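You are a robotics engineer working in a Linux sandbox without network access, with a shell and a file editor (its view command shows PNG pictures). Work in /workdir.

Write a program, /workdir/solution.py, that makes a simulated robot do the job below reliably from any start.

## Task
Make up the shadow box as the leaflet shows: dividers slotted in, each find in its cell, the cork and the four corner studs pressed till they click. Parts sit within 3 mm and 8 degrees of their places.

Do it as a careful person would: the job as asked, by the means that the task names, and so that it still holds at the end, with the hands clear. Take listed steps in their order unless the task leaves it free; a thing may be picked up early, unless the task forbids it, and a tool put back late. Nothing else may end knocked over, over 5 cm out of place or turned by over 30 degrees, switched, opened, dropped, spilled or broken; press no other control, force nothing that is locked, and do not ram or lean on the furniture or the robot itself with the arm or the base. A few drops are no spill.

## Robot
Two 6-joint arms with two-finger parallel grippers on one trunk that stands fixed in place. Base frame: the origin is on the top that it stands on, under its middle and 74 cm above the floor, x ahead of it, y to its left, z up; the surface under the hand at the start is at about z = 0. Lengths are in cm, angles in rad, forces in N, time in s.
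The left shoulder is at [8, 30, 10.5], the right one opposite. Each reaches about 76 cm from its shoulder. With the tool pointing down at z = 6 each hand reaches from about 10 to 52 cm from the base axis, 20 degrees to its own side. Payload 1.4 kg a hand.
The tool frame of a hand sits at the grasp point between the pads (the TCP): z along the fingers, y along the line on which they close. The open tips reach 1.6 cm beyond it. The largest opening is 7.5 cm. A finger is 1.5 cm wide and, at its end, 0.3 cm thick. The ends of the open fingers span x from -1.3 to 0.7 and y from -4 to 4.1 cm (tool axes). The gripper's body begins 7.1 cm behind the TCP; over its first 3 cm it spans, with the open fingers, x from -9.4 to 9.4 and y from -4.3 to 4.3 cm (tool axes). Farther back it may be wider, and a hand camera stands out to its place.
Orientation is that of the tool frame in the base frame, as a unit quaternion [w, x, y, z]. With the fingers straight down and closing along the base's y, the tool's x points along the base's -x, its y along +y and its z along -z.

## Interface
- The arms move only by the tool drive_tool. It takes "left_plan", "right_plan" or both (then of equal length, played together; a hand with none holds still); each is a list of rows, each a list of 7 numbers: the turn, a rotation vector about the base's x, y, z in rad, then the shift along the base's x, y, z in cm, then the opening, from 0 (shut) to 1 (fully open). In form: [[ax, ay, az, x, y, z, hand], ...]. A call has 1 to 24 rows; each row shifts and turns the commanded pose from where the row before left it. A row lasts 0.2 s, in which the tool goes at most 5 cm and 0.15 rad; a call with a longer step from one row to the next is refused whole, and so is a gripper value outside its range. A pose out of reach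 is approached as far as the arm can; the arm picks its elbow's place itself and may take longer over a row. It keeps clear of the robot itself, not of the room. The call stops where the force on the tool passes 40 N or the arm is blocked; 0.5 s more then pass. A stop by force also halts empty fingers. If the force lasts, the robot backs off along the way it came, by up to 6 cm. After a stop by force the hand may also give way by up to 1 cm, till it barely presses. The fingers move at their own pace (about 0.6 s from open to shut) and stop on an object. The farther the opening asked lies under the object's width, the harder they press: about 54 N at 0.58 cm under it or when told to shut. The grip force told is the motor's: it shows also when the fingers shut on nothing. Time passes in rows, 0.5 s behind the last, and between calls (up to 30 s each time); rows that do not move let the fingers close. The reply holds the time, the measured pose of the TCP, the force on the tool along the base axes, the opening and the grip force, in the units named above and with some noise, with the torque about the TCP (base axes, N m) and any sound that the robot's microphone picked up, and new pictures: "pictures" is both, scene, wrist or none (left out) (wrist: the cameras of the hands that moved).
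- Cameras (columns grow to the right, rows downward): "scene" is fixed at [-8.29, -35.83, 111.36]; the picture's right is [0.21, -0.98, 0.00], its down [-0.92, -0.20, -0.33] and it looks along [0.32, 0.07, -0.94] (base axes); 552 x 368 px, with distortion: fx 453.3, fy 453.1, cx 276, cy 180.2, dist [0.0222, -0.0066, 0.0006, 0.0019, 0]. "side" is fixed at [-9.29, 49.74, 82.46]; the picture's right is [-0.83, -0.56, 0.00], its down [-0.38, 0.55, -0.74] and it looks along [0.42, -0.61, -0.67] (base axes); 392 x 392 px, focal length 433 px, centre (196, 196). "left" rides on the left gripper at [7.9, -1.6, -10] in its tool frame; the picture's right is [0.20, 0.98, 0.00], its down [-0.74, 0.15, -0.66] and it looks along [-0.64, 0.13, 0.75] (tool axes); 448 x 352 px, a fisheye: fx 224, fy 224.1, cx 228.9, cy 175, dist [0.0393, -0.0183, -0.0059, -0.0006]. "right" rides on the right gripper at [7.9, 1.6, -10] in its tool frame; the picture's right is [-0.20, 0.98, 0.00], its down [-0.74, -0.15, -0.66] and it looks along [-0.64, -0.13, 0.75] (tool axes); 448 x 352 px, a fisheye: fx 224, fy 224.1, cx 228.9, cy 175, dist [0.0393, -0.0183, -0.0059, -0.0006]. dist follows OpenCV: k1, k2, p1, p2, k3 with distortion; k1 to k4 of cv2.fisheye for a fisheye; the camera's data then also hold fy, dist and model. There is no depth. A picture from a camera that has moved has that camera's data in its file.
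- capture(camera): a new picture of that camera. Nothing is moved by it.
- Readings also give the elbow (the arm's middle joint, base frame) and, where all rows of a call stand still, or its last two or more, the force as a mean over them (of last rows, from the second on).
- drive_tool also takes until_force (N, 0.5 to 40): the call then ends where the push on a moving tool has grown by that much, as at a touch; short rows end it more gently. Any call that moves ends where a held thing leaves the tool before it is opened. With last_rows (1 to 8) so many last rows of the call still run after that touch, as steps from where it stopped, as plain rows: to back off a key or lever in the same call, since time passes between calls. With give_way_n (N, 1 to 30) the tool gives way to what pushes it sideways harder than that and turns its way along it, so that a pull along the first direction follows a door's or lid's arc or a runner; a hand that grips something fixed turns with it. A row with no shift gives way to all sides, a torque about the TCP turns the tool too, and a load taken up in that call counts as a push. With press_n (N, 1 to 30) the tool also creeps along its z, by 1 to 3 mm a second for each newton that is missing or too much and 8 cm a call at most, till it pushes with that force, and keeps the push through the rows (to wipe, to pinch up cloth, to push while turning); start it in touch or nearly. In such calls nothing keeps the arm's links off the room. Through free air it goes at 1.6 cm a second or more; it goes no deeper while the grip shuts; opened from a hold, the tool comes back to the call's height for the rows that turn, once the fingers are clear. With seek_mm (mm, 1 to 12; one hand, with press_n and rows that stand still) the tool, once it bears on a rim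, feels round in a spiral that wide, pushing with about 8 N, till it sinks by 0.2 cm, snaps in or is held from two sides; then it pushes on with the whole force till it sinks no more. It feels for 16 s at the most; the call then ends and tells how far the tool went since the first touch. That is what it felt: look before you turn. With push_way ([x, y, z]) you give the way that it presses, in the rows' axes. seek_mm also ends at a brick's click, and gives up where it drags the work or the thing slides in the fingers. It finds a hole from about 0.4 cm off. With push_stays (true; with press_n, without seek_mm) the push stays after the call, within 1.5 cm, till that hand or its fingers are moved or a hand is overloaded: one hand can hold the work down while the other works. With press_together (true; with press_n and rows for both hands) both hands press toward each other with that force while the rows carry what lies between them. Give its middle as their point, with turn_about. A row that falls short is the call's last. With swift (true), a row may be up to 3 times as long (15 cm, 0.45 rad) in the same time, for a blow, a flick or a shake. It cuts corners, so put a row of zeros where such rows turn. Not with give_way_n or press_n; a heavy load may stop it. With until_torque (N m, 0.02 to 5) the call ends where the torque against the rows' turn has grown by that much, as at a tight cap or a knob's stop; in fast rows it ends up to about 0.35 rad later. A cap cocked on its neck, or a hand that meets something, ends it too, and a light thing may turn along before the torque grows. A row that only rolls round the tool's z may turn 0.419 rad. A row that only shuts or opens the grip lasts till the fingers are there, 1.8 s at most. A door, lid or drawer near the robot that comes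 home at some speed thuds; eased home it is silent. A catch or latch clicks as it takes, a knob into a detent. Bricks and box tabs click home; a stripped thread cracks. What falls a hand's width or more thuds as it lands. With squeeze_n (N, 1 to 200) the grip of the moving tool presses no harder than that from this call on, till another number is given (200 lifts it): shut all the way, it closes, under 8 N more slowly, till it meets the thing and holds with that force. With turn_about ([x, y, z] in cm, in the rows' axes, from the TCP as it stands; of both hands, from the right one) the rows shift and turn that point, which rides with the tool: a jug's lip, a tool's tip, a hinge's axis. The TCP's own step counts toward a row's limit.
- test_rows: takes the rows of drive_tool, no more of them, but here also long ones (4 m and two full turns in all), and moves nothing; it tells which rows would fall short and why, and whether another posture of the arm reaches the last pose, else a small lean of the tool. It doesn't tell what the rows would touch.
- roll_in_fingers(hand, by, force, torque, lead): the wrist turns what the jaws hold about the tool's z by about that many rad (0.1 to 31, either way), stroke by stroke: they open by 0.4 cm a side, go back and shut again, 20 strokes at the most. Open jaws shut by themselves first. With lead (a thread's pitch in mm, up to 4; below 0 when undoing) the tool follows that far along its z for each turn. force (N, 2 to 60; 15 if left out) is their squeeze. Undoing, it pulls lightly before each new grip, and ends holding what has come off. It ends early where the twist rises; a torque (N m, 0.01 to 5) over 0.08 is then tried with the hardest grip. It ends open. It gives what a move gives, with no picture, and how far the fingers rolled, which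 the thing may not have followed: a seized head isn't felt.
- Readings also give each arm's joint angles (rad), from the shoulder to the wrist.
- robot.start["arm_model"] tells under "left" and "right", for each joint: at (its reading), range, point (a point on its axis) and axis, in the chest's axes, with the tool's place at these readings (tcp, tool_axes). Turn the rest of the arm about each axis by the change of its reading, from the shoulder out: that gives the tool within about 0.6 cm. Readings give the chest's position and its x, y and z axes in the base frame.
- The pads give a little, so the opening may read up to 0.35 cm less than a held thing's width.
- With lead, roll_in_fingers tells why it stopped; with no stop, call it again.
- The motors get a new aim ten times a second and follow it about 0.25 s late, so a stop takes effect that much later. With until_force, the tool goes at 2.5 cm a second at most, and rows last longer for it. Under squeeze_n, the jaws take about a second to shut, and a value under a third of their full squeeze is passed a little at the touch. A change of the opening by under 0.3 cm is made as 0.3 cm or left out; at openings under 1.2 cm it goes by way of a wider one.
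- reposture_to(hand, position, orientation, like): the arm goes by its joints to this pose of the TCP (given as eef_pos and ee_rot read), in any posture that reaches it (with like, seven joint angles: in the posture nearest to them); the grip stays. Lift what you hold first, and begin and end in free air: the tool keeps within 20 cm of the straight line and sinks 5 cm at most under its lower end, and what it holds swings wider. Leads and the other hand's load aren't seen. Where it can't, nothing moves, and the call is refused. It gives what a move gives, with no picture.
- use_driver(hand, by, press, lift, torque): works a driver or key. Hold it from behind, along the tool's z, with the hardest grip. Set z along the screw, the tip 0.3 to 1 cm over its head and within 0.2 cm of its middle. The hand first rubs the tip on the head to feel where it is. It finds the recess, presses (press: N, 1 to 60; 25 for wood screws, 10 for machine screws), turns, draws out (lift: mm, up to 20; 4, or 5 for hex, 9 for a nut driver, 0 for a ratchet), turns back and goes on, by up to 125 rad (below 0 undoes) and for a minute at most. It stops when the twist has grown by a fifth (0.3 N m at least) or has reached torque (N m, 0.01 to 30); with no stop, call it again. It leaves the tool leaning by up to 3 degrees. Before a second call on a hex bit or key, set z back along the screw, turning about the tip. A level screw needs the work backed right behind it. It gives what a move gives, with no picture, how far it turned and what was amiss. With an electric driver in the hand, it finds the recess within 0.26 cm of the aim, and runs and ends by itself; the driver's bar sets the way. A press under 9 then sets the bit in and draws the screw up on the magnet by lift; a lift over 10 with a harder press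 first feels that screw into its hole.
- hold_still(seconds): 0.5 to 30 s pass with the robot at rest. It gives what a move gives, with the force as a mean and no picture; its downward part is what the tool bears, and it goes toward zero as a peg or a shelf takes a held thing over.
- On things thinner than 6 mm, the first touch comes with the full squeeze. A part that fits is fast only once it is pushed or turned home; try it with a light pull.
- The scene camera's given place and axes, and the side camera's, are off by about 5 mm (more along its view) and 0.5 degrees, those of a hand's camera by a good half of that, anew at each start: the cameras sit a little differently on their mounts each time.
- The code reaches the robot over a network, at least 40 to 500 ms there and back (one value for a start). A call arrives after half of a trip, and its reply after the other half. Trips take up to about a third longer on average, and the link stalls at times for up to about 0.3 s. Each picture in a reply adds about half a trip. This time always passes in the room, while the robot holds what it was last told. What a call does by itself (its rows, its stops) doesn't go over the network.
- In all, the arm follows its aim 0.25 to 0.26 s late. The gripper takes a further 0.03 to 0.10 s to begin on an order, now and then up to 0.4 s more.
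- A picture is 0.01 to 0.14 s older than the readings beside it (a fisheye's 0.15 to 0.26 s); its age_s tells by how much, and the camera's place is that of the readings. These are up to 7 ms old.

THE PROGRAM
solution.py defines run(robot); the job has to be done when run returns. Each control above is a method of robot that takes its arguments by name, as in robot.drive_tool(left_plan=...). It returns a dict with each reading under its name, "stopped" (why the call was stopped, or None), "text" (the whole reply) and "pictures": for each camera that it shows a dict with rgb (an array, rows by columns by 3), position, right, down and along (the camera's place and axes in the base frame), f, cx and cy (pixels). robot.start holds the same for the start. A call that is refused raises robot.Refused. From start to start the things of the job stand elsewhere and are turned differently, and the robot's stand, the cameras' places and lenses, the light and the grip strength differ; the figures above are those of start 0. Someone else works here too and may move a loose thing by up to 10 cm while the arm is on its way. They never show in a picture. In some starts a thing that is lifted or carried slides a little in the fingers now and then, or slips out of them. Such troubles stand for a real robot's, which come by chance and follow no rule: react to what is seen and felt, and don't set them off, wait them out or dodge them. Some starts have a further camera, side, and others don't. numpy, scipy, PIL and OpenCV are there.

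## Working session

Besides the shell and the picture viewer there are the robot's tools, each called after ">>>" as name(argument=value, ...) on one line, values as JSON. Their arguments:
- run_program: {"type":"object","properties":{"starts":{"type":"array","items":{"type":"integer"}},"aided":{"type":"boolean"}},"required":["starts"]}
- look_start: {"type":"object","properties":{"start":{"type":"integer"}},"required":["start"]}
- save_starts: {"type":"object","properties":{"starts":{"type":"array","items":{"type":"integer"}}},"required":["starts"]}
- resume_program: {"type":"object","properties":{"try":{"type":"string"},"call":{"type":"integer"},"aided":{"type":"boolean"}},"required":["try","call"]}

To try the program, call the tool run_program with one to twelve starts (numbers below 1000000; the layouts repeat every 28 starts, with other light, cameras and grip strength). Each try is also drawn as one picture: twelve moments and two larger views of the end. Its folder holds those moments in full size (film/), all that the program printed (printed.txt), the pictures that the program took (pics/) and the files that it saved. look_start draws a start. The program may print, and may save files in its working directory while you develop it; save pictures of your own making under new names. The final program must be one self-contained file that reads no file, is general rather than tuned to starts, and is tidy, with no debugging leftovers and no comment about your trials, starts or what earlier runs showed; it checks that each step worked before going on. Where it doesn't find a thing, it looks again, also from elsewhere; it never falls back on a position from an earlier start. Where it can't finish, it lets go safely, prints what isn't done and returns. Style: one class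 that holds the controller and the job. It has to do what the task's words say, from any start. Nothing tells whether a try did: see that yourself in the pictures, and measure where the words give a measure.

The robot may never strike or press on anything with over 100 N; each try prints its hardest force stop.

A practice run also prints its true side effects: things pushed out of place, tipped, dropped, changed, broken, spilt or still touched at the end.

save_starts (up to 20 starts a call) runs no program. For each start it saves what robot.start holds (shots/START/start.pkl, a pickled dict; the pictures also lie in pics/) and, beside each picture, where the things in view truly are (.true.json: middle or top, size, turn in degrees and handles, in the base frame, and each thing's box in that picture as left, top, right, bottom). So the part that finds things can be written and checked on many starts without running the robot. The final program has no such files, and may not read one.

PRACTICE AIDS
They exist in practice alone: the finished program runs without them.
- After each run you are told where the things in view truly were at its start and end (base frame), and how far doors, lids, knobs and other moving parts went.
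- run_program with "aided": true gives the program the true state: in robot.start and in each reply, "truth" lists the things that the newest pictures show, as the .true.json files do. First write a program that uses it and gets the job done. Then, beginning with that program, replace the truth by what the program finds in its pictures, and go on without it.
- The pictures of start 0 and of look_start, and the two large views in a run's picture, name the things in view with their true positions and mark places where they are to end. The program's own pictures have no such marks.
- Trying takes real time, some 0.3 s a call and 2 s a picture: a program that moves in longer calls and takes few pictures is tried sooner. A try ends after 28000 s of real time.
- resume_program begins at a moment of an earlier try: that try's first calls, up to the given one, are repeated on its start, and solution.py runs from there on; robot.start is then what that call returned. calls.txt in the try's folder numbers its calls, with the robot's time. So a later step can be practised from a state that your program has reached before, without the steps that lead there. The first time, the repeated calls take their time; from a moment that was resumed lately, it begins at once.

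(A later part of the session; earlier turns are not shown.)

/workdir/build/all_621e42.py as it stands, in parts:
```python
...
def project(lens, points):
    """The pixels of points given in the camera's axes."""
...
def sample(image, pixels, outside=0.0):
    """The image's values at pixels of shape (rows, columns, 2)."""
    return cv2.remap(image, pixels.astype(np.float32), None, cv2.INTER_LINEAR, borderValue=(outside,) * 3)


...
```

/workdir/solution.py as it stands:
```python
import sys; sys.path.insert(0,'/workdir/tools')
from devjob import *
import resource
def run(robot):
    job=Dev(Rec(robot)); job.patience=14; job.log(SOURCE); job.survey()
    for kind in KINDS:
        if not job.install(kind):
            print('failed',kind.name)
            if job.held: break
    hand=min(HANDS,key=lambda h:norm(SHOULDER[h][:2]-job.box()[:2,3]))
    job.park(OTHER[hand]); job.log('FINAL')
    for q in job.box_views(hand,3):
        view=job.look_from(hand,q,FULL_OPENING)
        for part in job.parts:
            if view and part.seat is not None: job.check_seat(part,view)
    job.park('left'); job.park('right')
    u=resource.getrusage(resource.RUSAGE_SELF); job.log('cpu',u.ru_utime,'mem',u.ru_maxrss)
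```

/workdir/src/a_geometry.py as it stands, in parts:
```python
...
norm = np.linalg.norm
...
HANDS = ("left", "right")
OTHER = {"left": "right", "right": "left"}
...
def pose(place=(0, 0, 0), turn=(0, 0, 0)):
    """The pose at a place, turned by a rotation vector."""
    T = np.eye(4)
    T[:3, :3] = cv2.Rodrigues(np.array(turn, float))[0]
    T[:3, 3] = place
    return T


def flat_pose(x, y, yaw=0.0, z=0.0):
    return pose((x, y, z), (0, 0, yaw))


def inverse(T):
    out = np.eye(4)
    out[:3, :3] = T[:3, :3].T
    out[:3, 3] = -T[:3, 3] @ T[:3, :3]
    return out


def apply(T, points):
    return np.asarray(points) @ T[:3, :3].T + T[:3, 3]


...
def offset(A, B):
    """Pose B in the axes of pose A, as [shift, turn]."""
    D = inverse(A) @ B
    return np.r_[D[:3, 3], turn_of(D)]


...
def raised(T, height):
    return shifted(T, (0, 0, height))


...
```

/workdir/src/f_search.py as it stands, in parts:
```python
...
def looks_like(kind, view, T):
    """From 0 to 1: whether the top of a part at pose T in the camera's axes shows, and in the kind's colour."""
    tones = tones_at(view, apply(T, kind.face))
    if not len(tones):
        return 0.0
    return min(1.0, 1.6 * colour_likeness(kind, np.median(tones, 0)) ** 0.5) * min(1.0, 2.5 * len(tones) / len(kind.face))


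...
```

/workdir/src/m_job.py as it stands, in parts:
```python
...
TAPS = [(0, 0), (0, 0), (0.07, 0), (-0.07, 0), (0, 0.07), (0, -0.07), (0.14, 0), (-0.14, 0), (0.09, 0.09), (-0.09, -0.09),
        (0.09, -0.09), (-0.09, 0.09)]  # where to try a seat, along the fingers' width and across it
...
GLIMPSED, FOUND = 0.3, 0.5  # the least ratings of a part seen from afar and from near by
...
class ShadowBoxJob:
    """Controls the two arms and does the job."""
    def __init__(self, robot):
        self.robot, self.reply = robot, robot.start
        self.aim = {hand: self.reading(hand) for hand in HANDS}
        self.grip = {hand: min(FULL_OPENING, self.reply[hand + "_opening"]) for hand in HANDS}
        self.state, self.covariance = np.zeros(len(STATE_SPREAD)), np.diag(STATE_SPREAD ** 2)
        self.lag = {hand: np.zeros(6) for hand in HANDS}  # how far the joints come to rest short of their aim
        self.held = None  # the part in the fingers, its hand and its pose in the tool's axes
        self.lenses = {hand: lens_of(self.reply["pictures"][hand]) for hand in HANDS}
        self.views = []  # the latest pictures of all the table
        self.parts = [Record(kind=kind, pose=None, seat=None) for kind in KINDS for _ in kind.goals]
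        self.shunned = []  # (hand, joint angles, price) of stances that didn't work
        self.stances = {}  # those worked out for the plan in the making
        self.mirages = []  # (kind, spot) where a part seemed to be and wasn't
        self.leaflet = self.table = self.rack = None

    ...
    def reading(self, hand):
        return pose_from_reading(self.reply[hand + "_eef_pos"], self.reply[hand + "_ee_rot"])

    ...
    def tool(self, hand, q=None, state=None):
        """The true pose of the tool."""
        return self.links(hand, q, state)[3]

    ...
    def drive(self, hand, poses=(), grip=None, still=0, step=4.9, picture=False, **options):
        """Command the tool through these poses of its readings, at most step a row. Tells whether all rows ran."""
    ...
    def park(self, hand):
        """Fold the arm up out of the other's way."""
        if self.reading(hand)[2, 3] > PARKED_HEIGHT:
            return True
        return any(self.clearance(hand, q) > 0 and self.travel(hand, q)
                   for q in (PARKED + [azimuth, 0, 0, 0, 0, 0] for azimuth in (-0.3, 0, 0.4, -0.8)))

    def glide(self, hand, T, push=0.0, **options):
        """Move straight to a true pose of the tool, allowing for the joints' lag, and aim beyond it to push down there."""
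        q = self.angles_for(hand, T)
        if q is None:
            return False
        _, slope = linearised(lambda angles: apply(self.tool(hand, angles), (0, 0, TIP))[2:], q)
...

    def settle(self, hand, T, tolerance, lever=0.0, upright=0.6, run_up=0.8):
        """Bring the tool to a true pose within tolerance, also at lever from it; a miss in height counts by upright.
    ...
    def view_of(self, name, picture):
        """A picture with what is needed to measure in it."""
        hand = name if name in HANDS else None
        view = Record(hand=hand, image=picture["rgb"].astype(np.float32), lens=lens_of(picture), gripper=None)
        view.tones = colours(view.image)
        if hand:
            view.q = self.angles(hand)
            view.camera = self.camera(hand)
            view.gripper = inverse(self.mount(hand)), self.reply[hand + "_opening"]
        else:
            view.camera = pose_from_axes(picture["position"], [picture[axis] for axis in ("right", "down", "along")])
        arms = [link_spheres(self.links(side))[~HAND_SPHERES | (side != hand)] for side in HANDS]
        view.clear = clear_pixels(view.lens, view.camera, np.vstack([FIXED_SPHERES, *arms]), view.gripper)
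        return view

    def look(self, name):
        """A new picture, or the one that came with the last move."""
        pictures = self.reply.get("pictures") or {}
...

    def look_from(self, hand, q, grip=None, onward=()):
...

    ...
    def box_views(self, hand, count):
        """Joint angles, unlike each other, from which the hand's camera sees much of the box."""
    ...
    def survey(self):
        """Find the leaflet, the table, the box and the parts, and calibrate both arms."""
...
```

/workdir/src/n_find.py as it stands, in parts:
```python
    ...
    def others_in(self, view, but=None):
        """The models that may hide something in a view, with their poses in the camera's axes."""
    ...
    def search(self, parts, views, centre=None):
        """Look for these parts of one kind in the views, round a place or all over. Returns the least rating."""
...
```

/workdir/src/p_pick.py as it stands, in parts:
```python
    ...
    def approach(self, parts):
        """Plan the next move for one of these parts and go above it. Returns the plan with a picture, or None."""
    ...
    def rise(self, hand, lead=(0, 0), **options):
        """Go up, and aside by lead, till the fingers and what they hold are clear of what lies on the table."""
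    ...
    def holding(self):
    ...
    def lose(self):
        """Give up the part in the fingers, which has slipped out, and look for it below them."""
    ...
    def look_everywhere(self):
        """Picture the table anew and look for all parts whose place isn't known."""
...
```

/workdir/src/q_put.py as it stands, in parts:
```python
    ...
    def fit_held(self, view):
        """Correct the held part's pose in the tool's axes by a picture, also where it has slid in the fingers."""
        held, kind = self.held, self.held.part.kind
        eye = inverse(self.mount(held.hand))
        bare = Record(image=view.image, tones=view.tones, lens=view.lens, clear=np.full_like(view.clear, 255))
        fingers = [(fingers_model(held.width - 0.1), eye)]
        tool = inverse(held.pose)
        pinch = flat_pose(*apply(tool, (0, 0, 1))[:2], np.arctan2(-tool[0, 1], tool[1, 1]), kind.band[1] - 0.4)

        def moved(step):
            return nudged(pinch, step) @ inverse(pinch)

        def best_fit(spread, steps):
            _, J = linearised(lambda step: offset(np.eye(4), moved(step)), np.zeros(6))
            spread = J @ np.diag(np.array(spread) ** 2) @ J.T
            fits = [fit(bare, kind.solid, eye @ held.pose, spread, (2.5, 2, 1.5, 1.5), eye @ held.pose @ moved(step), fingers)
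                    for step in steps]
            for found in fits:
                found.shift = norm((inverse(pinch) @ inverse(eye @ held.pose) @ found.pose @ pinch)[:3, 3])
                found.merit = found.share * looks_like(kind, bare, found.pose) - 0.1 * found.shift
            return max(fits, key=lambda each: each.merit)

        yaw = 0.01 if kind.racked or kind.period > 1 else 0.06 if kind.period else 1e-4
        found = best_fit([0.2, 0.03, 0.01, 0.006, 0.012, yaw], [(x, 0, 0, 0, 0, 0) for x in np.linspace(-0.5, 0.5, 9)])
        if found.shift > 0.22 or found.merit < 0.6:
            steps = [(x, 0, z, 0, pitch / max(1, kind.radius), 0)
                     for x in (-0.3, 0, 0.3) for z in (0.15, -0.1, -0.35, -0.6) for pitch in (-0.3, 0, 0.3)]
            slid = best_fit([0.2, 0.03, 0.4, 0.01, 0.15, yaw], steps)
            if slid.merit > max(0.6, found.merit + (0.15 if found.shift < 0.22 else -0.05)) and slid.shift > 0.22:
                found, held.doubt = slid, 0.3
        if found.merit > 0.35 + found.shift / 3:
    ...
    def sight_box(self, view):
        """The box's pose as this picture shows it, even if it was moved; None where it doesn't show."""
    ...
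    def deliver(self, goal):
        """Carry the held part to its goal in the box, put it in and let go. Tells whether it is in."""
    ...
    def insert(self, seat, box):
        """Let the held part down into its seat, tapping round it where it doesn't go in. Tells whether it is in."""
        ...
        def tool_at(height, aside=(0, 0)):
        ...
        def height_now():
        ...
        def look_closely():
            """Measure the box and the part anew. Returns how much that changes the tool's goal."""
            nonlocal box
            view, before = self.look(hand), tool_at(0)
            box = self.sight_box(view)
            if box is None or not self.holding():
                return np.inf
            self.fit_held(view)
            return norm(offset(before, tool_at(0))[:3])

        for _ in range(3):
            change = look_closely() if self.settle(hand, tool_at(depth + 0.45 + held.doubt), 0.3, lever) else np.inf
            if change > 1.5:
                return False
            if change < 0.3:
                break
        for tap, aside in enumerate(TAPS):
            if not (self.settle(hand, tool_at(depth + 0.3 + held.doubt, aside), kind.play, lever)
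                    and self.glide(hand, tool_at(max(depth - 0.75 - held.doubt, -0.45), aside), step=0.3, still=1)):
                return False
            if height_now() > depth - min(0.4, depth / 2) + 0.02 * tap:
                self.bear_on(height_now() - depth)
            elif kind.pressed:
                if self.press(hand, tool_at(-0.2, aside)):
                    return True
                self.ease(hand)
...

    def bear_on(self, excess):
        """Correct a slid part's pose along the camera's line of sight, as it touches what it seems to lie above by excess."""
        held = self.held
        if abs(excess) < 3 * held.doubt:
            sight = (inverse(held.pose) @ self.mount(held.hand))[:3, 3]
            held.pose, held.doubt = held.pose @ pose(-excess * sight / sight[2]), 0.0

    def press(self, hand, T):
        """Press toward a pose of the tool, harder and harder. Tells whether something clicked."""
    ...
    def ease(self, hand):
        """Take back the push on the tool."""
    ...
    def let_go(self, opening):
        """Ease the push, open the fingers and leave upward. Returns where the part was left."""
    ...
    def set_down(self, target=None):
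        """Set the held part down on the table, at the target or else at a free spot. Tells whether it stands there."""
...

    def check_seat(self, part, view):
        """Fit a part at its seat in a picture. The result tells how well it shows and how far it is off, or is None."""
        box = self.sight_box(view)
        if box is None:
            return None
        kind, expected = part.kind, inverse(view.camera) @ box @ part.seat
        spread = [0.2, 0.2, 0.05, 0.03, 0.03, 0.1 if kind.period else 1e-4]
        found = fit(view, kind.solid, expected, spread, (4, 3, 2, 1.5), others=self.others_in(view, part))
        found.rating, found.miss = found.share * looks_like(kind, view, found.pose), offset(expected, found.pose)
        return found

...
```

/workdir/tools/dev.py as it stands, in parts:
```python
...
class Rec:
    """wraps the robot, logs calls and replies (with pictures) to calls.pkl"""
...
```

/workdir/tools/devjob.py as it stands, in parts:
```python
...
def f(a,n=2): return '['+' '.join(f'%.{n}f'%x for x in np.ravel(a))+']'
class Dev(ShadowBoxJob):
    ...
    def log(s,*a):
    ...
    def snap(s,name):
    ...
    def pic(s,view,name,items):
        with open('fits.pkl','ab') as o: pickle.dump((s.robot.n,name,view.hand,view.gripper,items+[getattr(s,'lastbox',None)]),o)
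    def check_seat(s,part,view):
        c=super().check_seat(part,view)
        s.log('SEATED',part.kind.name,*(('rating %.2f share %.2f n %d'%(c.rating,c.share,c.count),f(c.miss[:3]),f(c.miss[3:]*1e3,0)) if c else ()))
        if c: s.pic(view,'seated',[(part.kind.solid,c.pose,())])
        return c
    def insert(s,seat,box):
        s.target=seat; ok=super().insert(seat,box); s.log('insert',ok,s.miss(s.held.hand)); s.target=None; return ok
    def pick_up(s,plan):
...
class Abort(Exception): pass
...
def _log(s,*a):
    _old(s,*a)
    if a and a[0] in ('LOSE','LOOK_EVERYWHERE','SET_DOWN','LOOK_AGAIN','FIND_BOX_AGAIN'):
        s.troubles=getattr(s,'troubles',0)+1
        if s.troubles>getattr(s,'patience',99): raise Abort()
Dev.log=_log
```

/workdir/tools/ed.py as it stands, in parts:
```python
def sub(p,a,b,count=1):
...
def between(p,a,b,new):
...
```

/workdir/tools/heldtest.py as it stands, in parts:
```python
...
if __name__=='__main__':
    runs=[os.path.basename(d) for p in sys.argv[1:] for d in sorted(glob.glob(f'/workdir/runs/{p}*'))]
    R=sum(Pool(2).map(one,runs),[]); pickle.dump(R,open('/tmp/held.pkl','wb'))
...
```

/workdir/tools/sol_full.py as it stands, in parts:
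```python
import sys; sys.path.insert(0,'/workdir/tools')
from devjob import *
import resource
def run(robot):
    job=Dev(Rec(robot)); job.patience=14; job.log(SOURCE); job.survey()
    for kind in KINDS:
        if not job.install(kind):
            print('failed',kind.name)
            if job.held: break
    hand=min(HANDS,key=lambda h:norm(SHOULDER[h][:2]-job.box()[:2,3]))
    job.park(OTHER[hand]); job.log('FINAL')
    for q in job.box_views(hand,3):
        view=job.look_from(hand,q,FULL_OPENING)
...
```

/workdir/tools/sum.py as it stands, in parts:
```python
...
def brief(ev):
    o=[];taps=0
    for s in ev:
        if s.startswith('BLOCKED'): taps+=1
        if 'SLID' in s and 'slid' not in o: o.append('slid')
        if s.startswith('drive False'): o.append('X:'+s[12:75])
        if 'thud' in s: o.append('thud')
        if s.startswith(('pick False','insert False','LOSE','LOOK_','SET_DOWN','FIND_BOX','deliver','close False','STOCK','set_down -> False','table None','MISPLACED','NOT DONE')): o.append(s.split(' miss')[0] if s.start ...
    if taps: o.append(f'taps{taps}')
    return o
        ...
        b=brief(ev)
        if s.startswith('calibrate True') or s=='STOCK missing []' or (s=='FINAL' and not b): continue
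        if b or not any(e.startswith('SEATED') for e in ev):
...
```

```bash
cd /workdir/tools; cat > /tmp/e1.py <<'E'
import sys; sys.path.insert(0,'/workdir/tools')
from ed import *
P='src/q_put.py'
sub(P,'''        bare = Record(image=view.image, tones=view.tones, lens=view.lens, clear=np.full_like(view.clear, 255))
''','''        brightness = np.median(sample(view.image, project(view.lens, apply(eye @ held.pose, kind.face))[None]))
        bare = Record(image=view.image * np.float32(np.clip(60 / (brightness + 1), 1, 3)), tones=view.tones, lens=view.lens,
                      clear=np.full_like(view.clear, 255))
''')
sub(P,"found.share * looks_like(kind, bare, found.pose) - 0.1 * found.shift","found.share * (0.4 + 0.6 * looks_like(kind, bare, found.pose)) - 0.1 * found.shift")
sub(P,"yaw = 0.01 if kind.racked or kind.period > 1 else 0.06 if kind.period else 1e-4","yaw = 0.01 if kind.period == np.pi else 0.04 if kind.period else 1e-4")
between(P,'''        for tap, aside in enumerate(TAPS):''','''    def bear_on(self''','''        entered = depth - min(0.28 if kind.pressed else 0.15, depth / 2)
        for tap, aside in enumerate(TAPS):
            if not (self.settle(hand, tool_at(depth + 0.3 + held.doubt, aside), kind.play, lever)
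                    and self.glide(hand, tool_at(max(depth - 0.75 - held.doubt, -0.45), aside), step=0.3, still=1)):
                return False
            if tap and height_now() > entered:
                self.wiggle(0.25 + 0.015 * tap)
            if height_now() > entered + 0.015 * tap:
                self.bear_on(height_now() - depth)
            elif self.press(hand, tool_at(-0.2, aside)) if kind.pressed else work_in(aside, 0.2 + 0.015 * tap + held.doubt):
                return True
            else:
                self.ease(hand)
            if look_closely() > 1.5:
                return False
        return False

    def wiggle(self, radius):
        """Circle the held part round where it is aimed at, and turn it to and fro unless it is round."""
        hand, twist = self.held.hand, 0.06 * radius * (self.held.part.kind.period > 1)
        centre, place = self.aim[hand], pose(self.aim[hand][:3, 3])
        circling = [place @ flat_pose(radius * np.cos(angle), radius * np.sin(angle), twist * np.sin(1.5 * angle)) @ inverse(place) @ centre
                    for angle in np.linspace(0, 4 * np.pi, 19)]
        self.drive(hand, [*circling, centre], still=1)

''')
sub(P,'''            return norm(offset(before, tool_at(0))[:3])

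''','''            return norm(offset(before, tool_at(0))[:3])

        def work_in(aside, enough):
            """Push the part down till it stops, and wiggle it where that is too soon. Tells whether it got low enough."""
            for push in (3, 5, 7):
                before = np.inf
                while 0.05 < height_now() < before - 0.45:
                    before = height_now()
                    if not self.glide(hand, tool_at(max(before - 0.8, -0.45), aside), push, step=0.5, still=1):
                        return False
                if height_now() > enough and push < 7:
                    self.wiggle(0.3)
                if height_now() < enough:
                    return True
            return False

''')
i=open('/workdir/'+P).read().index('    def check_seat(')
s=open('/workdir/'+P).read()[:i].rstrip()+'\n'
open('/workdir/'+P,'w').write(s)
open('/workdir/src/r_work.py','w').write('''
    # ---- the job

    def check_seat(self, part, view, box):
        """Whether a picture, in which the box has this pose, shows a part in its seat."""
        kind, expected = part.kind, inverse(view.camera) @ box @ part.seat
        spread = [0.2, 0.2, 0.05, 0.03, 0.03, 0.1 if kind.period else 1e-4]
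        found = fit(view, kind.solid, expected, spread, (4, 3, 2, 1.5), others=self.others_in(view, part))
        miss = offset(expected, found.pose)
        return found.share * (0.5 + 0.5 * looks_like(kind, view, found.pose)) > 0.55 and norm(miss[:2]) < 0.27 and abs(miss[5]) < 0.13

    def inspect(self, parts, hand):
        """Check by sight that parts sit in their seats, from several places if need be.

        A part that shows on the table instead counts as loose again.
        """
        def outlooks():
            yield self.look(hand)
            for side in (hand, OTHER[hand]):
                self.park(OTHER[side])
                yield from filter(None, (self.look_from(side, q, FULL_OPENING) for q in self.box_views(side, 4)))

        views = []
        for view in outlooks():
            views.append(view)
            box = self.sight_box(view)
            for part in parts:
                part.confirmed = box is not None and self.check_seat(part, view, box)
            parts = [part for part in parts if not part.confirmed]
            if not parts:
                break
        for part in parts:
            seat, part.seat = part.seat, None
            if self.search([part], views, self.box() @ seat) < FOUND + 0.1:
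                part.pose, part.seat = None, seat

    def install(self, kind):
        """Put all parts of a kind in their seats. Tells whether they are."""
        for _ in range(4 + 3 * len(kind.goals)):
            parts = [part for part in self.parts if part.kind is kind and part.seat is None]
            if not parts:
                return True
            plan = self.approach([part for part in parts if part.pose is not None])
            if plan is None:
                for part in parts:
                    part.pose = None
                self.shunned.clear()
                self.look_everywhere()
            elif self.pick_up(plan):
                if plan.seat is None:
                    self.set_down(plan.target)
                elif self.deliver(plan.seat):
                    self.inspect([plan.part], plan.hand)
            if self.held and self.holding() and not self.set_down() and self.holding():
                return False
            if self.held:
                self.lose()
        return all(part.seat is not None for part in self.parts if part.kind is kind)

    def make_up(self):
        """Take the leaflet's steps in their order, as far as they work, and look the result over."""
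        self.survey()
        for _ in range(2):
            if not all(self.install(kind) for kind in KINDS):
                return
            uppermost = {tuple(part.seat[:2, 3]): part for part in self.parts}
            self.inspect(list(uppermost.values()), min(HANDS, key=lambda hand: self.reading(hand)[2, 3]))

    def wind_up(self):
        """Lower what is still held till it rests, let go of it, and take the hands away."""
        if self.held:
            hand = self.held.hand
            for _ in range(40):
                before = self.tool(hand)
                if not self.glide(hand, raised(before, -0.8), step=0.4, still=1) or self.tool(hand)[2, 3] > before[2, 3] - 0.2:
                    break
            self.let_go(self.held.width + 1.5)
        for hand in sorted(HANDS, key=lambda side: self.reading(side)[2, 3]) if self.table is not None else ():
            self.rise(hand)
            self.park(hand)

    def report(self):
        missing = [part.kind.name for part in self.parts if part.seat is None]
        unseen = [part.kind.name for part in self.parts if part.seat is not None and not part.confirmed]
        if missing:
            print("Not done, not in the box:", ", ".join(missing))
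        if unseen:
            print("Put in, but not seen to sit right:", ", ".join(unseen))
        if not missing and not unseen:
            print("The shadow box is made up.")


def run(robot):
    job = ShadowBoxJob(robot)
    for stage in (job.make_up, job.wind_up):
        try:
            stage()
        except (robot.Refused, ArithmeticError, LookupError, TypeError, ValueError) as error:
            print("Had to stop:", repr(error))
    job.report()
''')
sub('src/m_job.py',"Record(kind=kind, pose=None, seat=None)","Record(kind=kind, pose=None, seat=None, confirmed=False)")
D='tools/devjob.py'
between(D,"    def check_seat(s,part,view):","    def insert(s,seat,box):",'''    def check_seat(s,part,view,box):
        kind, expected = part.kind, inverse(view.camera) @ box @ part.seat
        c=fit(view, kind.solid, expected, [0.2, 0.2, 0.05, 0.03, 0.03, 0.1 if kind.period else 1e-4], (4, 3, 2, 1.5), others=s.others_in(view, part)); m=offset(expected,c.pose)
        ok=super().check_seat(part,view,box)
        s.log('SEATED' if ok else 'UNSEEN',part.kind.name,'rating %.2f share %.2f n %d'%(c.share*(.5+.5*looks_like(kind,view,c.pose)),c.share,c.count),f(m[:3]),f(m[3:]*1e3,0))
        s.pic(view,'seated',[(part.kind.solid,c.pose,())])
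        return ok
    def inspect(s,parts,hand):
        if len(parts)>1: s.log('FINAL'); s.snap('final')
        super().inspect(parts,hand)
        for p in parts:
            if not p.confirmed: s.log('MISPLACED',p.kind.name,p.pose is not None and f(p.pose[:3,3]))
    def wiggle(s,r):
        super().wiggle(r); s.log(' WIGGLE',sys._getframe(1).f_code.co_name,s.miss(s.held.hand))
''')
sub(D,"        if s.troubles>getattr(s,'patience',99): raise Abort()","        if s.troubles>getattr(s,'patience',99): raise Abort()\n    if a and str(a[0]).startswith('PLAN') and s.reply['time']>getattr(s,'limit',1e9): raise Abort()")
sub('tools/sum.py',"        if s.startswith('BLOCKED'): taps+=1","        if s.startswith('BLOCKED'): taps+=1\n        if s.startswith('WIGGLE'): o.append('w')\n        if s.startswith('UNSEEN') and 'unseen' not in o: o.append('unseen')")
sub('tools/sum.py',"or (s=='FINAL' and not b)","or (s=='FINAL' and b in([],['unseen']))")
open('/workdir/tools/sol_full.py','w').write('''import sys; sys.path.insert(0,'/workdir/tools')
from devjob import *
import resource,traceback
def run(robot):
    job=Dev(Rec(robot)); job.patience=12; job.limit=2200; job.log(SOURCE)
    for stage in (job.make_up,job.wind_up):
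        try: stage()
        except Abort: print('aborted'); job.patience=999
        except Exception: print(traceback.format_exc()[-900:])
    job.report()
    u=resource.getrusage(resource.RUSAGE_SELF); job.log('cpu',u.ru_utime,'mem',u.ru_maxrss)
''')
E
python /tmp/e1.py; cat ed.py dev.py lib.py | head -70; grep -n "def pose(" -A8 ../src/a_geometry.py; python heldtest.py 019 | sed 's/np.float64//g; s/np.float32//g' | cut -c1-900
```

```text
def sub(p,a,b,count=1):
    p='/workdir/'+p; s=open(p).read(); assert a in s,(p,a); open(p,'w').write(s.replace(a,b,count))
def between(p,a,b,new):
    p='/workdir/'+p; s=open(p).read(); i=s.index(a); j=s.index(b,i) if b else len(s); open(p,'w').write(s[:i]+new+s[j:])
# dev helpers: recording robot wrapper and replay
from lib import *
class Rec:
    """wraps the robot, logs calls and replies (with pictures) to calls.pkl"""
    def __init__(s,robot):
        s.r=robot; s.Refused=robot.Refused; s.f=open('calls.pkl','wb'); s.start=robot.start; s.n=0; s.truth={}
        pickle.dump(('start',{},robot.start),s.f); s.f.flush()
    def __getattr__(s,name):
        def call(**k):
            r=getattr(s.r,name)(**k); s.n+=1; pickle.dump((name,k,r),s.f); s.f.flush(); return r
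        return call
def calls(path):
    f=open(path,'rb'); out=[]
    while True:
        try: out.append(pickle.load(f))
        except (EOFError,pickle.UnpicklingError): return out
class Fake:
    """kinematic stand-in that returns the start pictures"""
    class Refused(Exception): pass
    def __init__(s,n):
        s.start=pickle.load(open(f'/workdir/shots/{n}/start.pkl','rb')); s.pics=dict(s.start['pictures']); s.d=dict(s.start); s.t=0
        s.T={h:pose_from_reading(s.d[h+'_eef_pos'],s.d[h+'_ee_rot']) for h in HANDS}
    def drive_tool(s,pictures=None,**k):
        from scipy.spatial.transform import Rotation as R
        for h in HANDS:
            for r in k.get(h+'_plan',[]):
                assert norm(r[:3])<=.15 and norm(r[3:6])<=5
                T=s.T[h].copy(); T[:3,:3]=pose(turn=r[:3])[:3,:3]@T[:3,:3]; T[:3,3]+=r[3:6]; s.T[h]=T; s.t+=.2
                if joint_margin(joints_for(h,T))<0: print('LIMIT',h,joints_for(h,T))
            s.d[h+'_eef_pos']=s.T[h][:3,3].tolist(); s.d[h+'_ee_rot']=np.roll(R.from_matrix(s.T[h][:3,:3]).as_quat(),1).tolist()
        s.t+=.8
        return {**s.d,'time':s.t,'stopped':None,'text':'','pictures':dict(s.pics) if pictures else {}}
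    def capture(s,camera): return {'pictures':dict(s.pics)}
class Replay:
    """returns the recorded replies in order, whatever is asked"""
    class Refused(Exception): pass
        s.c=calls(path); s.start=s.c[0][2]; s.i=0
    def __getattr__(s,name):
        def call(**k):
            s.i+=1
            assert s.c[s.i][0]==name,(s.i,s.c[s.i][0],name)
            return s.c[s.i][2]
        return call
def load_views(run):
    """a job with all recorded pictures as views (uncalibrated)"""
    R=Replay(f'/workdir/runs/{run}/calls.pkl'); job=ShadowBoxJob(R); job.views=[]
    for i,(name,k,r) in enumerate(R.c):
        if name!='capture': job.reply=r
        for n,p in (r.get('pictures') or {}).items():
            v=job.view_of(n,p); v.call=i; v.name=n; v.truth=r.get('truth'); v.reply=job.reply; job.views.append(v)
    job.calls=R.c
    return job
def bgr(view): return np.clip(view.image,0,255).astype(np.uint8)[...,::-1].copy()
def calibrated(run,fresh=False):
    job=load_views(run); f=f'/workdir/runs/{run}/cal.pkl'
    if os.path.exists(f) and not fresh: job.state,job.covariance,job.leaflet,job.table=pickle.load(open(f,'rb'))
    else:
        allv=job.views; job.views=allv[:23]; job.map_room(); box=find_box(job.views); job.state[BOX_STATE]=*box[:2,3],yaw_of(box),0
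        job.views=allv; job.calibrate(); job.views=allv[:23]; job.map_room(); job.views=allv
        pickle.dump((job.state,job.covariance,job.leaflet,job.table),open(f,'wb'))
    for v in job.views:
        if v.hand: v.camera=job.camera(v.hand,v.q); v.gripper=(inverse(job.mount(v.hand)),v.gripper[1])
    return job
# dev loader: executes the source pieces in one namespace
import glob as _g, pickle, sys, time, json, os
24:def pose(place=(0, 0, 0), turn=(0, 0, 0)):
25-    """The pose at a place, turned by a rotation vector."""
26-    T = np.eye(4)
27-    T[:3, :3] = cv2.Rodrigues(np.array(turn, float))[0]
28-    T[:3, 3] = place
29-    return T
30-
31-
32-def flat_pose(x, y, yaw=0.0, z=0.0):
long divider   n  30 merit med 0.74 min 0.63 <.5: 0 slid 0 rms [0.06 0.05 0.04 0.01]
short divider  n  96 merit med 0.75 min 0.54 <.5: 0 slid 0 rms [0.06 0.02 0.03 0.  ]
bottle         n  27 merit med 0.79 min 0.63 <.5: 0 slid 0 rms [0.03 0.04 0.   0.  ]
teal spool     n  24 merit med 0.88 min 0.75 <.5: 0 slid 2 rms [0.07 0.04 0.01 0.  ]
red spool      n  29 merit med 0.84 min 0.64 <.5: 0 slid 0 rms [0.06 0.05 0.   0.  ]
cork           n  27 merit med 0.83 min 0.66 <.5: 0 slid 0 rms [0.05 0.03 0.   0.  ]
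large bead     n  18 merit med 0.87 min 0.62 <.5: 0 slid 0 rms [0.03 0.02 0.   0.  ]
large cog      n  20 merit med 0.79 min 0.64 <.5: 0 slid 0 rms [0.04 0.04 0.   0.01]
small bead     n  27 merit med 0.73 min 0.35 <.5: 1 slid 6 rms [0.04 0.05 0.12 0.  ]
small cog      n  27 merit med 0.83 min 0.71 <.5: 0 slid 0 rms [0.05 0.04 0.   0.01]
thimble        n  27 merit med 0.83 min 0.66 <.5: 0 slid 0 rms [0.05 0.04 0.   0.  ]
domino         n  24 merit med 0.87 min 0.71 <.5: 0 slid 0 rms [0.02 0.08 0.01 0.01]
mask           n  31 merit med 0.81 min 0.56 <.5: 0 slid 2 rms [0.02 0.08 0.06 0.01]
corner stud    n 101 merit med 0.93 min 0.45 <.5: 1 slid 0 rms [0.05 0.04 0.   0.  ]
[('small b', '12', 283, (0.68), (0.71)), ('small b', '12', 285, (0.9), (0.9)), ('small b', '12', 287, (0.79), (0.79)), ('corner ', '12', 470, (0.45), (0.81)), ('teal sp', '13', 161, (0.82), (0.86)), ('teal sp', '13', 164, (0.94), (0.94)), ('small b', '15', 388, (0.73), (0.75)), ('small b', '15', 391, (0.8), (0.8)), ('small b', '15', 394, (0.68), (0.69)), ('small b', '22', 564, (0.35), (0.59)), ('mask', '22', 644, (0.61), (0.64)), ('mask', '22', 646, (0.81), (0.81))]
```

```bash
cd /workdir/tools; cat > /tmp/e2.py <<'E'
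import sys; sys.path.insert(0,'/workdir/tools')
from ed import *
sub('src/r_work.py','''            uppermost = {tuple(part.seat[:2, 3]): part for part in self.parts}
            self.inspect(list(uppermost.values()), min(HANDS, key=lambda hand: self.reading(hand)[2, 3]))
''','''            uppermost = {part.seat[:2].tobytes(): part for part in self.parts}
            self.inspect(list(uppermost.values()), min(HANDS, key=lambda hand: self.reading(hand)[2, 3]))
            if all(part.seat is not None for part in self.parts):
                return
''')
E
python /tmp/e2.py; cat lib.py; python -c "
from devjob import *
print('ok')"; cp sol_full.py ../solution.py
```

```text
# dev loader: executes the source pieces in one namespace
import glob as _g, pickle, sys, time, json, os
import hashlib as _h
_src=''.join(open(_f).read() for _f in sorted(_g.glob('/workdir/src/[a-z]_*.py'))) if not os.environ.get('SRC') else open(os.environ['SRC']).read()
_f='/workdir/build/all_%s.py'%_h.md5(_src.encode()).hexdigest()[:6]
if not os.path.exists(_f): open(_f,'w').write(_src)
exec(compile(_src,_f,'exec'),globals()); SOURCE=_f
np.set_printoptions(precision=3,suppress=True,linewidth=170)
from mont import mont
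def draw(view,solid,T,s=3,others=(),im=None,col=(255,255,0),r=8):
    if im is None: im=cv2.resize(np.clip(view.image,0,255).astype(np.uint8)[...,::-1],None,fx=s,fy=s,interpolation=cv2.INTER_CUBIC)
    for u in seen_edges(view,solid,T,others)[1]: cv2.circle(im,tuple(int(v) for v in ((u+.5)*s-.5)*8),r,col,-1,cv2.LINE_AA,3)
    return im
def crop(im,uv,s,half):
    c=((np.asarray(uv)+.5)*s).astype(int); h=int(half*s); p=cv2.copyMakeBorder(im,h,h,h,h,cv2.BORDER_CONSTANT)
    c=np.clip(c,0,[im.shape[1],im.shape[0]]); return p[c[1]:c[1]+2*h,c[0]:c[0]+2*h][::-1,::-1].copy()
ok
```

>>> run_program(starts=[60,66,67,69,70,71,74,75,76,77,78,57])

```text
start 60: the program ran to its end; ended at 4 s after 2 calls; force stops 0; side effects: none; picture: runs/022_start60/film.png
truly, at the start (base frame, cm): shadow box middle [21.3, -3.1, 2.1], turned 168.0 degrees; red spool middle [29.1, -34.9, 1.4], turned 165.0 degrees; teal spool middle [34.4, -38.1, 1.4], turned 19.0 degrees; tiny bottle middle [39.1, -40.8, 1.6], turned 62.0 degrees; large cog middle [33.8, -22.4, 0.4], turned 108.0 degrees; small cog middle [0.0, -36.8, 0.4], turned 82.0 degrees; large disc bead middle [26.1, -28.0, 0.4], turned 65.0 degrees; small disc bead middle [31.1, -44.5, 0.4], turned 128.0 degrees; domino middle [1.5, -14.5, 0.5], turned 55.0 degrees; resin mask middle [11.8, -21.2, 0.5], turned 14.0 degrees; thimble middle [23.8, -43.2, 1.1], turned 135.0 degrees; long divider middle [16.5, 23.3, 1.8], turned -90.0 degrees; short divider middle [21.0, 23.3, 1.8], turned -90.0 degrees; short divider middle [25.5, 23.3, 1.8], turned -90.0 degrees; short divider middle [30.0, 23.3, 1.8], turned -90.0 degrees; cork middle [22.7, -48.5, 0.7], turned 8.0 degrees
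truly, at the end (base frame, cm): shadow box middle [21.3, -3.1, 2.1], turned 168.0 degrees; red spool middle [29.1, -34.9, 1.4], turned 165.0 degrees; teal spool middle [34.4, -38.1, 1.4], turned 19.0 degrees; tiny bottle middle [39.1, -40.8, 1.6], turned 62.0 degrees; large cog middle [33.8, -22.4, 0.4], turned 108.0 degrees; small cog middle [0.0, -36.8, 0.4], turned 82.0 degrees; large disc bead middle [26.1, -28.0, 0.4], turned 65.0 degrees; small disc bead middle [31.1, -44.5, 0.4], turned 128.0 degrees; domino middle [1.5, -14.5, 0.5], turned 55.0 degrees; resin mask middle [11.8, -21.2, 0.5], turned 14.0 degrees; thimble middle [23.8, -43.2, 1.1], turned 135.0 degrees; long divider middle [16.5, 23.3, 1.8], turned -90.0 degrees; short divider middle [21.0, 23.3, 1.8], turned -90.0 degrees; short divider middle [25.5, 23.3, 1.8], turned -90.0 degrees; short divider middle [30.0, 23.3, 1.8], turned -90.0 degrees; cork middle [22.7, -48.5, 0.7], turned 8.0 degrees
^^^^^^^^^^^^^^^^^^^^
  File "/workdir/build/all_085ec9.py", line 1209, in tour
    self.park(OTHER[hand])
    ~~~~~~~~~^^^^^^^^^^^^^
  File "/workdir/build/all_085ec9.py", line 1095, in park
    return any(self.clearance(hand, q) > 0 and self.travel(hand, q)
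               for q in (PARKED + [azimuth, 0, 0, 0, 0, 0] for azimuth in (-0.3, 0, 0.4, -0.8)))
  File "/workdir/build/all_085ec9.py", line 1095, in <genexpr>
    return any(self.clearance(hand, q) > 0 and self.travel(hand, q)
                                               ~~~~~~~~~~~^^^^^^^^^
  File "/workdir/build/all_085ec9.py", line 1089, in travel
    return path is not None and self.drive(hand, [forward(hand, q)[3] for q in path], grip, **options)
                                ~~~~~~~~~~^^^^^^^^^^^^^^^^^^^^^^^^^^^^^^^^^^^^^^^^^^^^^^^^^^^^^^^^^^^^
TypeError: Dev.drive() takes from 2 to 3 positional arguments but 4 were given

  try: stage()
         ~~~~~^^
  File "/workdir/build/all_085ec9.py", line 1976, in wind_up
    self.park(hand)
    ~~~~~~~~~^^^^^^
  File "/workdir/build/all_085ec9.py", line 1095, in park
    return any(self.clearance(hand, q) > 0 and self.travel(hand, q)
               for q in (PARKED + [azimuth, 0, 0, 0, 0, 0] for azimuth in (-0.3, 0, 0.4, -0.8)))
  File "/workdir/build/all_085ec9.py", line 1095, in <genexpr>
    return any(self.clearance(hand, q) > 0 and self.travel(hand, q)
                                               ~~~~~~~~~~~^^^^^^^^^
  File "/workdir/build/all_085ec9.py", line 1089, in travel
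    return path is not None and self.drive(hand, [forward(hand, q)[3] for q in path], grip, **options)
                                ~~~~~~~~~~^^^^^^^^^^^^^^^^^^^^^^^^^^^^^^^^^^^^^^^^^^^^^^^^^^^^^^^^^^^^
TypeError: Dev.drive() takes from 2 to 3 positional arguments but 4 were given

Not done, not in the box: long divider, short divider, short divider, short divider, bottle, teal spool, red spool, cork, large bead, large cog, small bead, small cog, thimble, domino, mask, corner stud, corner stud, corner stud, corner stud

start 66: the program ran to its end; ended at 3 s after 2 calls; force stops 0; side effects: none; picture: runs/022_start66/film.png
truly, at the start (base frame, cm): shadow box middle [27.8, -1.0, 2.1], turned -88.0 degrees; red spool middle [25.5, -18.8, 1.4], turned 42.0 degrees; teal spool middle [11.5, -38.2, 1.4], turned 143.0 degrees; tiny bottle middle [23.4, -24.5, 1.6], turned 38.0 degrees; large cog middle [12.5, -15.6, 0.4], turned -145.0 degrees; small cog middle [27.7, -35.0, 0.4], turned -80.0 degrees; large disc bead middle [39.3, -31.0, 0.4], turned -16.0 degrees; small disc bead middle [44.3, -24.7, 0.4], turned -90.0 degrees; domino middle [35.4, -42.6, 0.5], turned 144.0 degrees; resin mask middle [16.1, -27.8, 0.5], turned -1.0 degrees; thimble middle [31.5, -23.6, 1.1], turned 122.0 degrees; long divider middle [21.5, 28.3, 1.8], turned -90.0 degrees; short divider middle [26.0, 28.3, 1.8], turned -90.0 degrees; short divider middle [30.5, 28.3, 1.8], turned -90.0 degrees; short divider middle [35.0, 28.3, 1.8], turned -90.0 degrees; cork middle [48.1, -27.6, 0.7], turned 90.0 degrees
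truly, at the end (base frame, cm): shadow box middle [27.8, -1.0, 2.1], turned -88.0 degrees; red spool middle [25.5, -18.8, 1.4], turned 42.0 degrees; teal spool middle [11.5, -38.2, 1.4], turned 143.0 degrees; tiny bottle middle [23.4, -24.5, 1.6], turned 38.0 degrees; large cog middle [12.5, -15.6, 0.4], turned -145.0 degrees; small cog middle [27.7, -35.0, 0.4], turned -80.0 degrees; large disc bead middle [39.3, -31.0, 0.4], turned -16.0 degrees; small disc bead middle [44.3, -24.7, 0.4], turned -90.0 degrees; domino middle [35.4, -42.6, 0.5], turned 144.0 degrees; resin mask middle [16.1, -27.8, 0.5], turned -1.0 degrees; thimble middle [31.5, -23.6, 1.1], turned 122.0 degrees; long divider middle [21.5, 28.3, 1.8], turned -90.0 degrees; short divider middle [26.0, 28.3, 1.8], turned -90.0 degrees; short divider middle [30.5, 28.3, 1.8], turned -90.0 degrees; short divider middle [35.0, 28.3, 1.8], turned -90.0 degrees; cork middle [48.1, -27.6, 0.7], turned 90.0 degrees
^^^^^^^^^^^^^^^^^^^^
  File "/workdir/build/all_085ec9.py", line 1209, in tour
    self.park(OTHER[hand])
    ~~~~~~~~~^^^^^^^^^^^^^
  File "/workdir/build/all_085ec9.py", line 1095, in park
    return any(self.clearance(hand, q) > 0 and self.travel(hand, q)
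               for q in (PARKED + [azimuth, 0, 0, 0, 0, 0] for azimuth in (-0.3, 0, 0.4, -0.8)))
  File "/workdir/build/all_085ec9.py", line 1095, in <genexpr>
    return any(self.clearance(hand, q) > 0 and self.travel(hand, q)
                                               ~~~~~~~~~~~^^^^^^^^^
  File "/workdir/build/all_085ec9.py", line 1089, in travel
    return path is not None and self.drive(hand, [forward(hand, q)[3] for q in path], grip, **options)
                                ~~~~~~~~~~^^^^^^^^^^^^^^^^^^^^^^^^^^^^^^^^^^^^^^^^^^^^^^^^^^^^^^^^^^^^
TypeError: Dev.drive() takes from 2 to 3 positional arguments but 4 were given

  try: stage()
         ~~~~~^^
  File "/workdir/build/all_085ec9.py", line 1976, in wind_up
    self.park(hand)
    ~~~~~~~~~^^^^^^
  File "/workdir/build/all_085ec9.py", line 1095, in park
    return any(self.clearance(hand, q) > 0 and self.travel(hand, q)
               for q in (PARKED + [azimuth, 0, 0, 0, 0, 0] for azimuth in (-0.3, 0, 0.4, -0.8)))
  File "/workdir/build/all_085ec9.py", line 1095, in <genexpr>
    return any(self.clearance(hand, q) > 0 and self.travel(hand, q)
                                               ~~~~~~~~~~~^^^^^^^^^
  File "/workdir/build/all_085ec9.py", line 1089, in travel
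    return path is not None and self.drive(hand, [forward(hand, q)[3] for q in path], grip, **options)
                                ~~~~~~~~~~^^^^^^^^^^^^^^^^^^^^^^^^^^^^^^^^^^^^^^^^^^^^^^^^^^^^^^^^^^^^
TypeError: Dev.drive() takes from 2 to 3 positional arguments but 4 were given

Not done, not in the box: long divider, short divider, short divider, short divider, bottle, teal spool, red spool, cork, large bead, large cog, small bead, small cog, thimble, domino, mask, corner stud, corner stud, corner stud, corner stud

start 67: the program ran to its end; ended at 3 s after 2 calls; force stops 0; side effects: none; picture: runs/022_start67/film.png
truly, at the start (base frame, cm): shadow box middle [27.0, -0.9, 2.1], turned -94.0 degrees; red spool middle [29.3, -45.9, 1.4], turned -128.0 degrees; teal spool middle [16.1, -21.4, 1.4], turned 142.0 degrees; tiny bottle middle [40.6, -30.3, 1.6], turned 152.0 degrees; large cog middle [24.5, -29.1, 0.4], turned -19.0 degrees; small cog middle [13.4, -7.4, 0.4], turned -55.0 degrees; large disc bead middle [45.2, 2.1, 0.4], turned -117.0 degrees; small disc bead middle [18.9, -44.5, 0.4], turned 126.0 degrees; domino middle [5.4, -7.1, 0.5], turned 117.0 degrees; resin mask middle [31.9, -37.1, 0.5], turned -49.0 degrees; thimble middle [16.5, -36.9, 1.1], turned -19.0 degrees; long divider middle [21.5, 28.3, 1.8], turned -90.0 degrees; short divider middle [26.0, 28.3, 1.8], turned -90.0 degrees; short divider middle [30.5, 28.3, 1.8], turned -90.0 degrees; short divider middle [35.0, 28.3, 1.8], turned -90.0 degrees; cork middle [16.8, -28.3, 0.7], turned 85.0 degrees
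truly, at the end (base frame, cm): shadow box middle [27.0, -0.9, 2.1], turned -94.0 degrees; red spool middle [29.3, -45.9, 1.4], turned -128.0 degrees; teal spool middle [16.1, -21.4, 1.4], turned 142.0 degrees; tiny bottle middle [40.6, -30.3, 1.6], turned 152.0 degrees; large cog middle [24.5, -29.1, 0.4], turned -19.0 degrees; small cog middle [13.4, -7.4, 0.4], turned -55.0 degrees; large disc bead middle [45.2, 2.1, 0.4], turned -117.0 degrees; small disc bead middle [18.9, -44.5, 0.4], turned 126.0 degrees; domino middle [5.4, -7.1, 0.5], turned 117.0 degrees; resin mask middle [31.9, -37.1, 0.5], turned -49.0 degrees; thimble middle [16.5, -36.9, 1.1], turned -19.0 degrees; long divider middle [21.5, 28.3, 1.8], turned -90.0 degrees; short divider middle [26.0, 28.3, 1.8], turned -90.0 degrees; short divider middle [30.5, 28.3, 1.8], turned -90.0 degrees; short divider middle [35.0, 28.3, 1.8], turned -90.0 degrees; cork middle [16.8, -28.3, 0.7], turned 85.0 degrees
^^^^^^^^^^^^^^^^^^^^
  File "/workdir/build/all_085ec9.py", line 1209, in tour
    self.park(OTHER[hand])
    ~~~~~~~~~^^^^^^^^^^^^^
  File "/workdir/build/all_085ec9.py", line 1095, in park
    return any(self.clearance(hand, q) > 0 and self.travel(hand, q)
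               for q in (PARKED + [azimuth, 0, 0, 0, 0, 0] for azimuth in (-0.3, 0, 0.4, -0.8)))
  File "/workdir/build/all_085ec9.py", line 1095, in <genexpr>
    return any(self.clearance(hand, q) > 0 and self.travel(hand, q)
                                               ~~~~~~~~~~~^^^^^^^^^
  File "/workdir/build/all_085ec9.py", line 1089, in travel
    return path is not None and self.drive(hand, [forward(hand, q)[3] for q in path], grip, **options)
                                ~~~~~~~~~~^^^^^^^^^^^^^^^^^^^^^^^^^^^^^^^^^^^^^^^^^^^^^^^^^^^^^^^^^^^^
TypeError: Dev.drive() takes from 2 to 3 positional arguments but 4 were given

  try: stage()
         ~~~~~^^
  File "/workdir/build/all_085ec9.py", line 1976, in wind_up
    self.park(hand)
    ~~~~~~~~~^^^^^^
  File "/workdir/build/all_085ec9.py", line 1095, in park
    return any(self.clearance(hand, q) > 0 and self.travel(hand, q)
               for q in (PARKED + [azimuth, 0, 0, 0, 0, 0] for azimuth in (-0.3, 0, 0.4, -0.8)))
  File "/workdir/build/all_085ec9.py", line 1095, in <genexpr>
    return any(self.clearance(hand, q) > 0 and self.travel(hand, q)
                                               ~~~~~~~~~~~^^^^^^^^^
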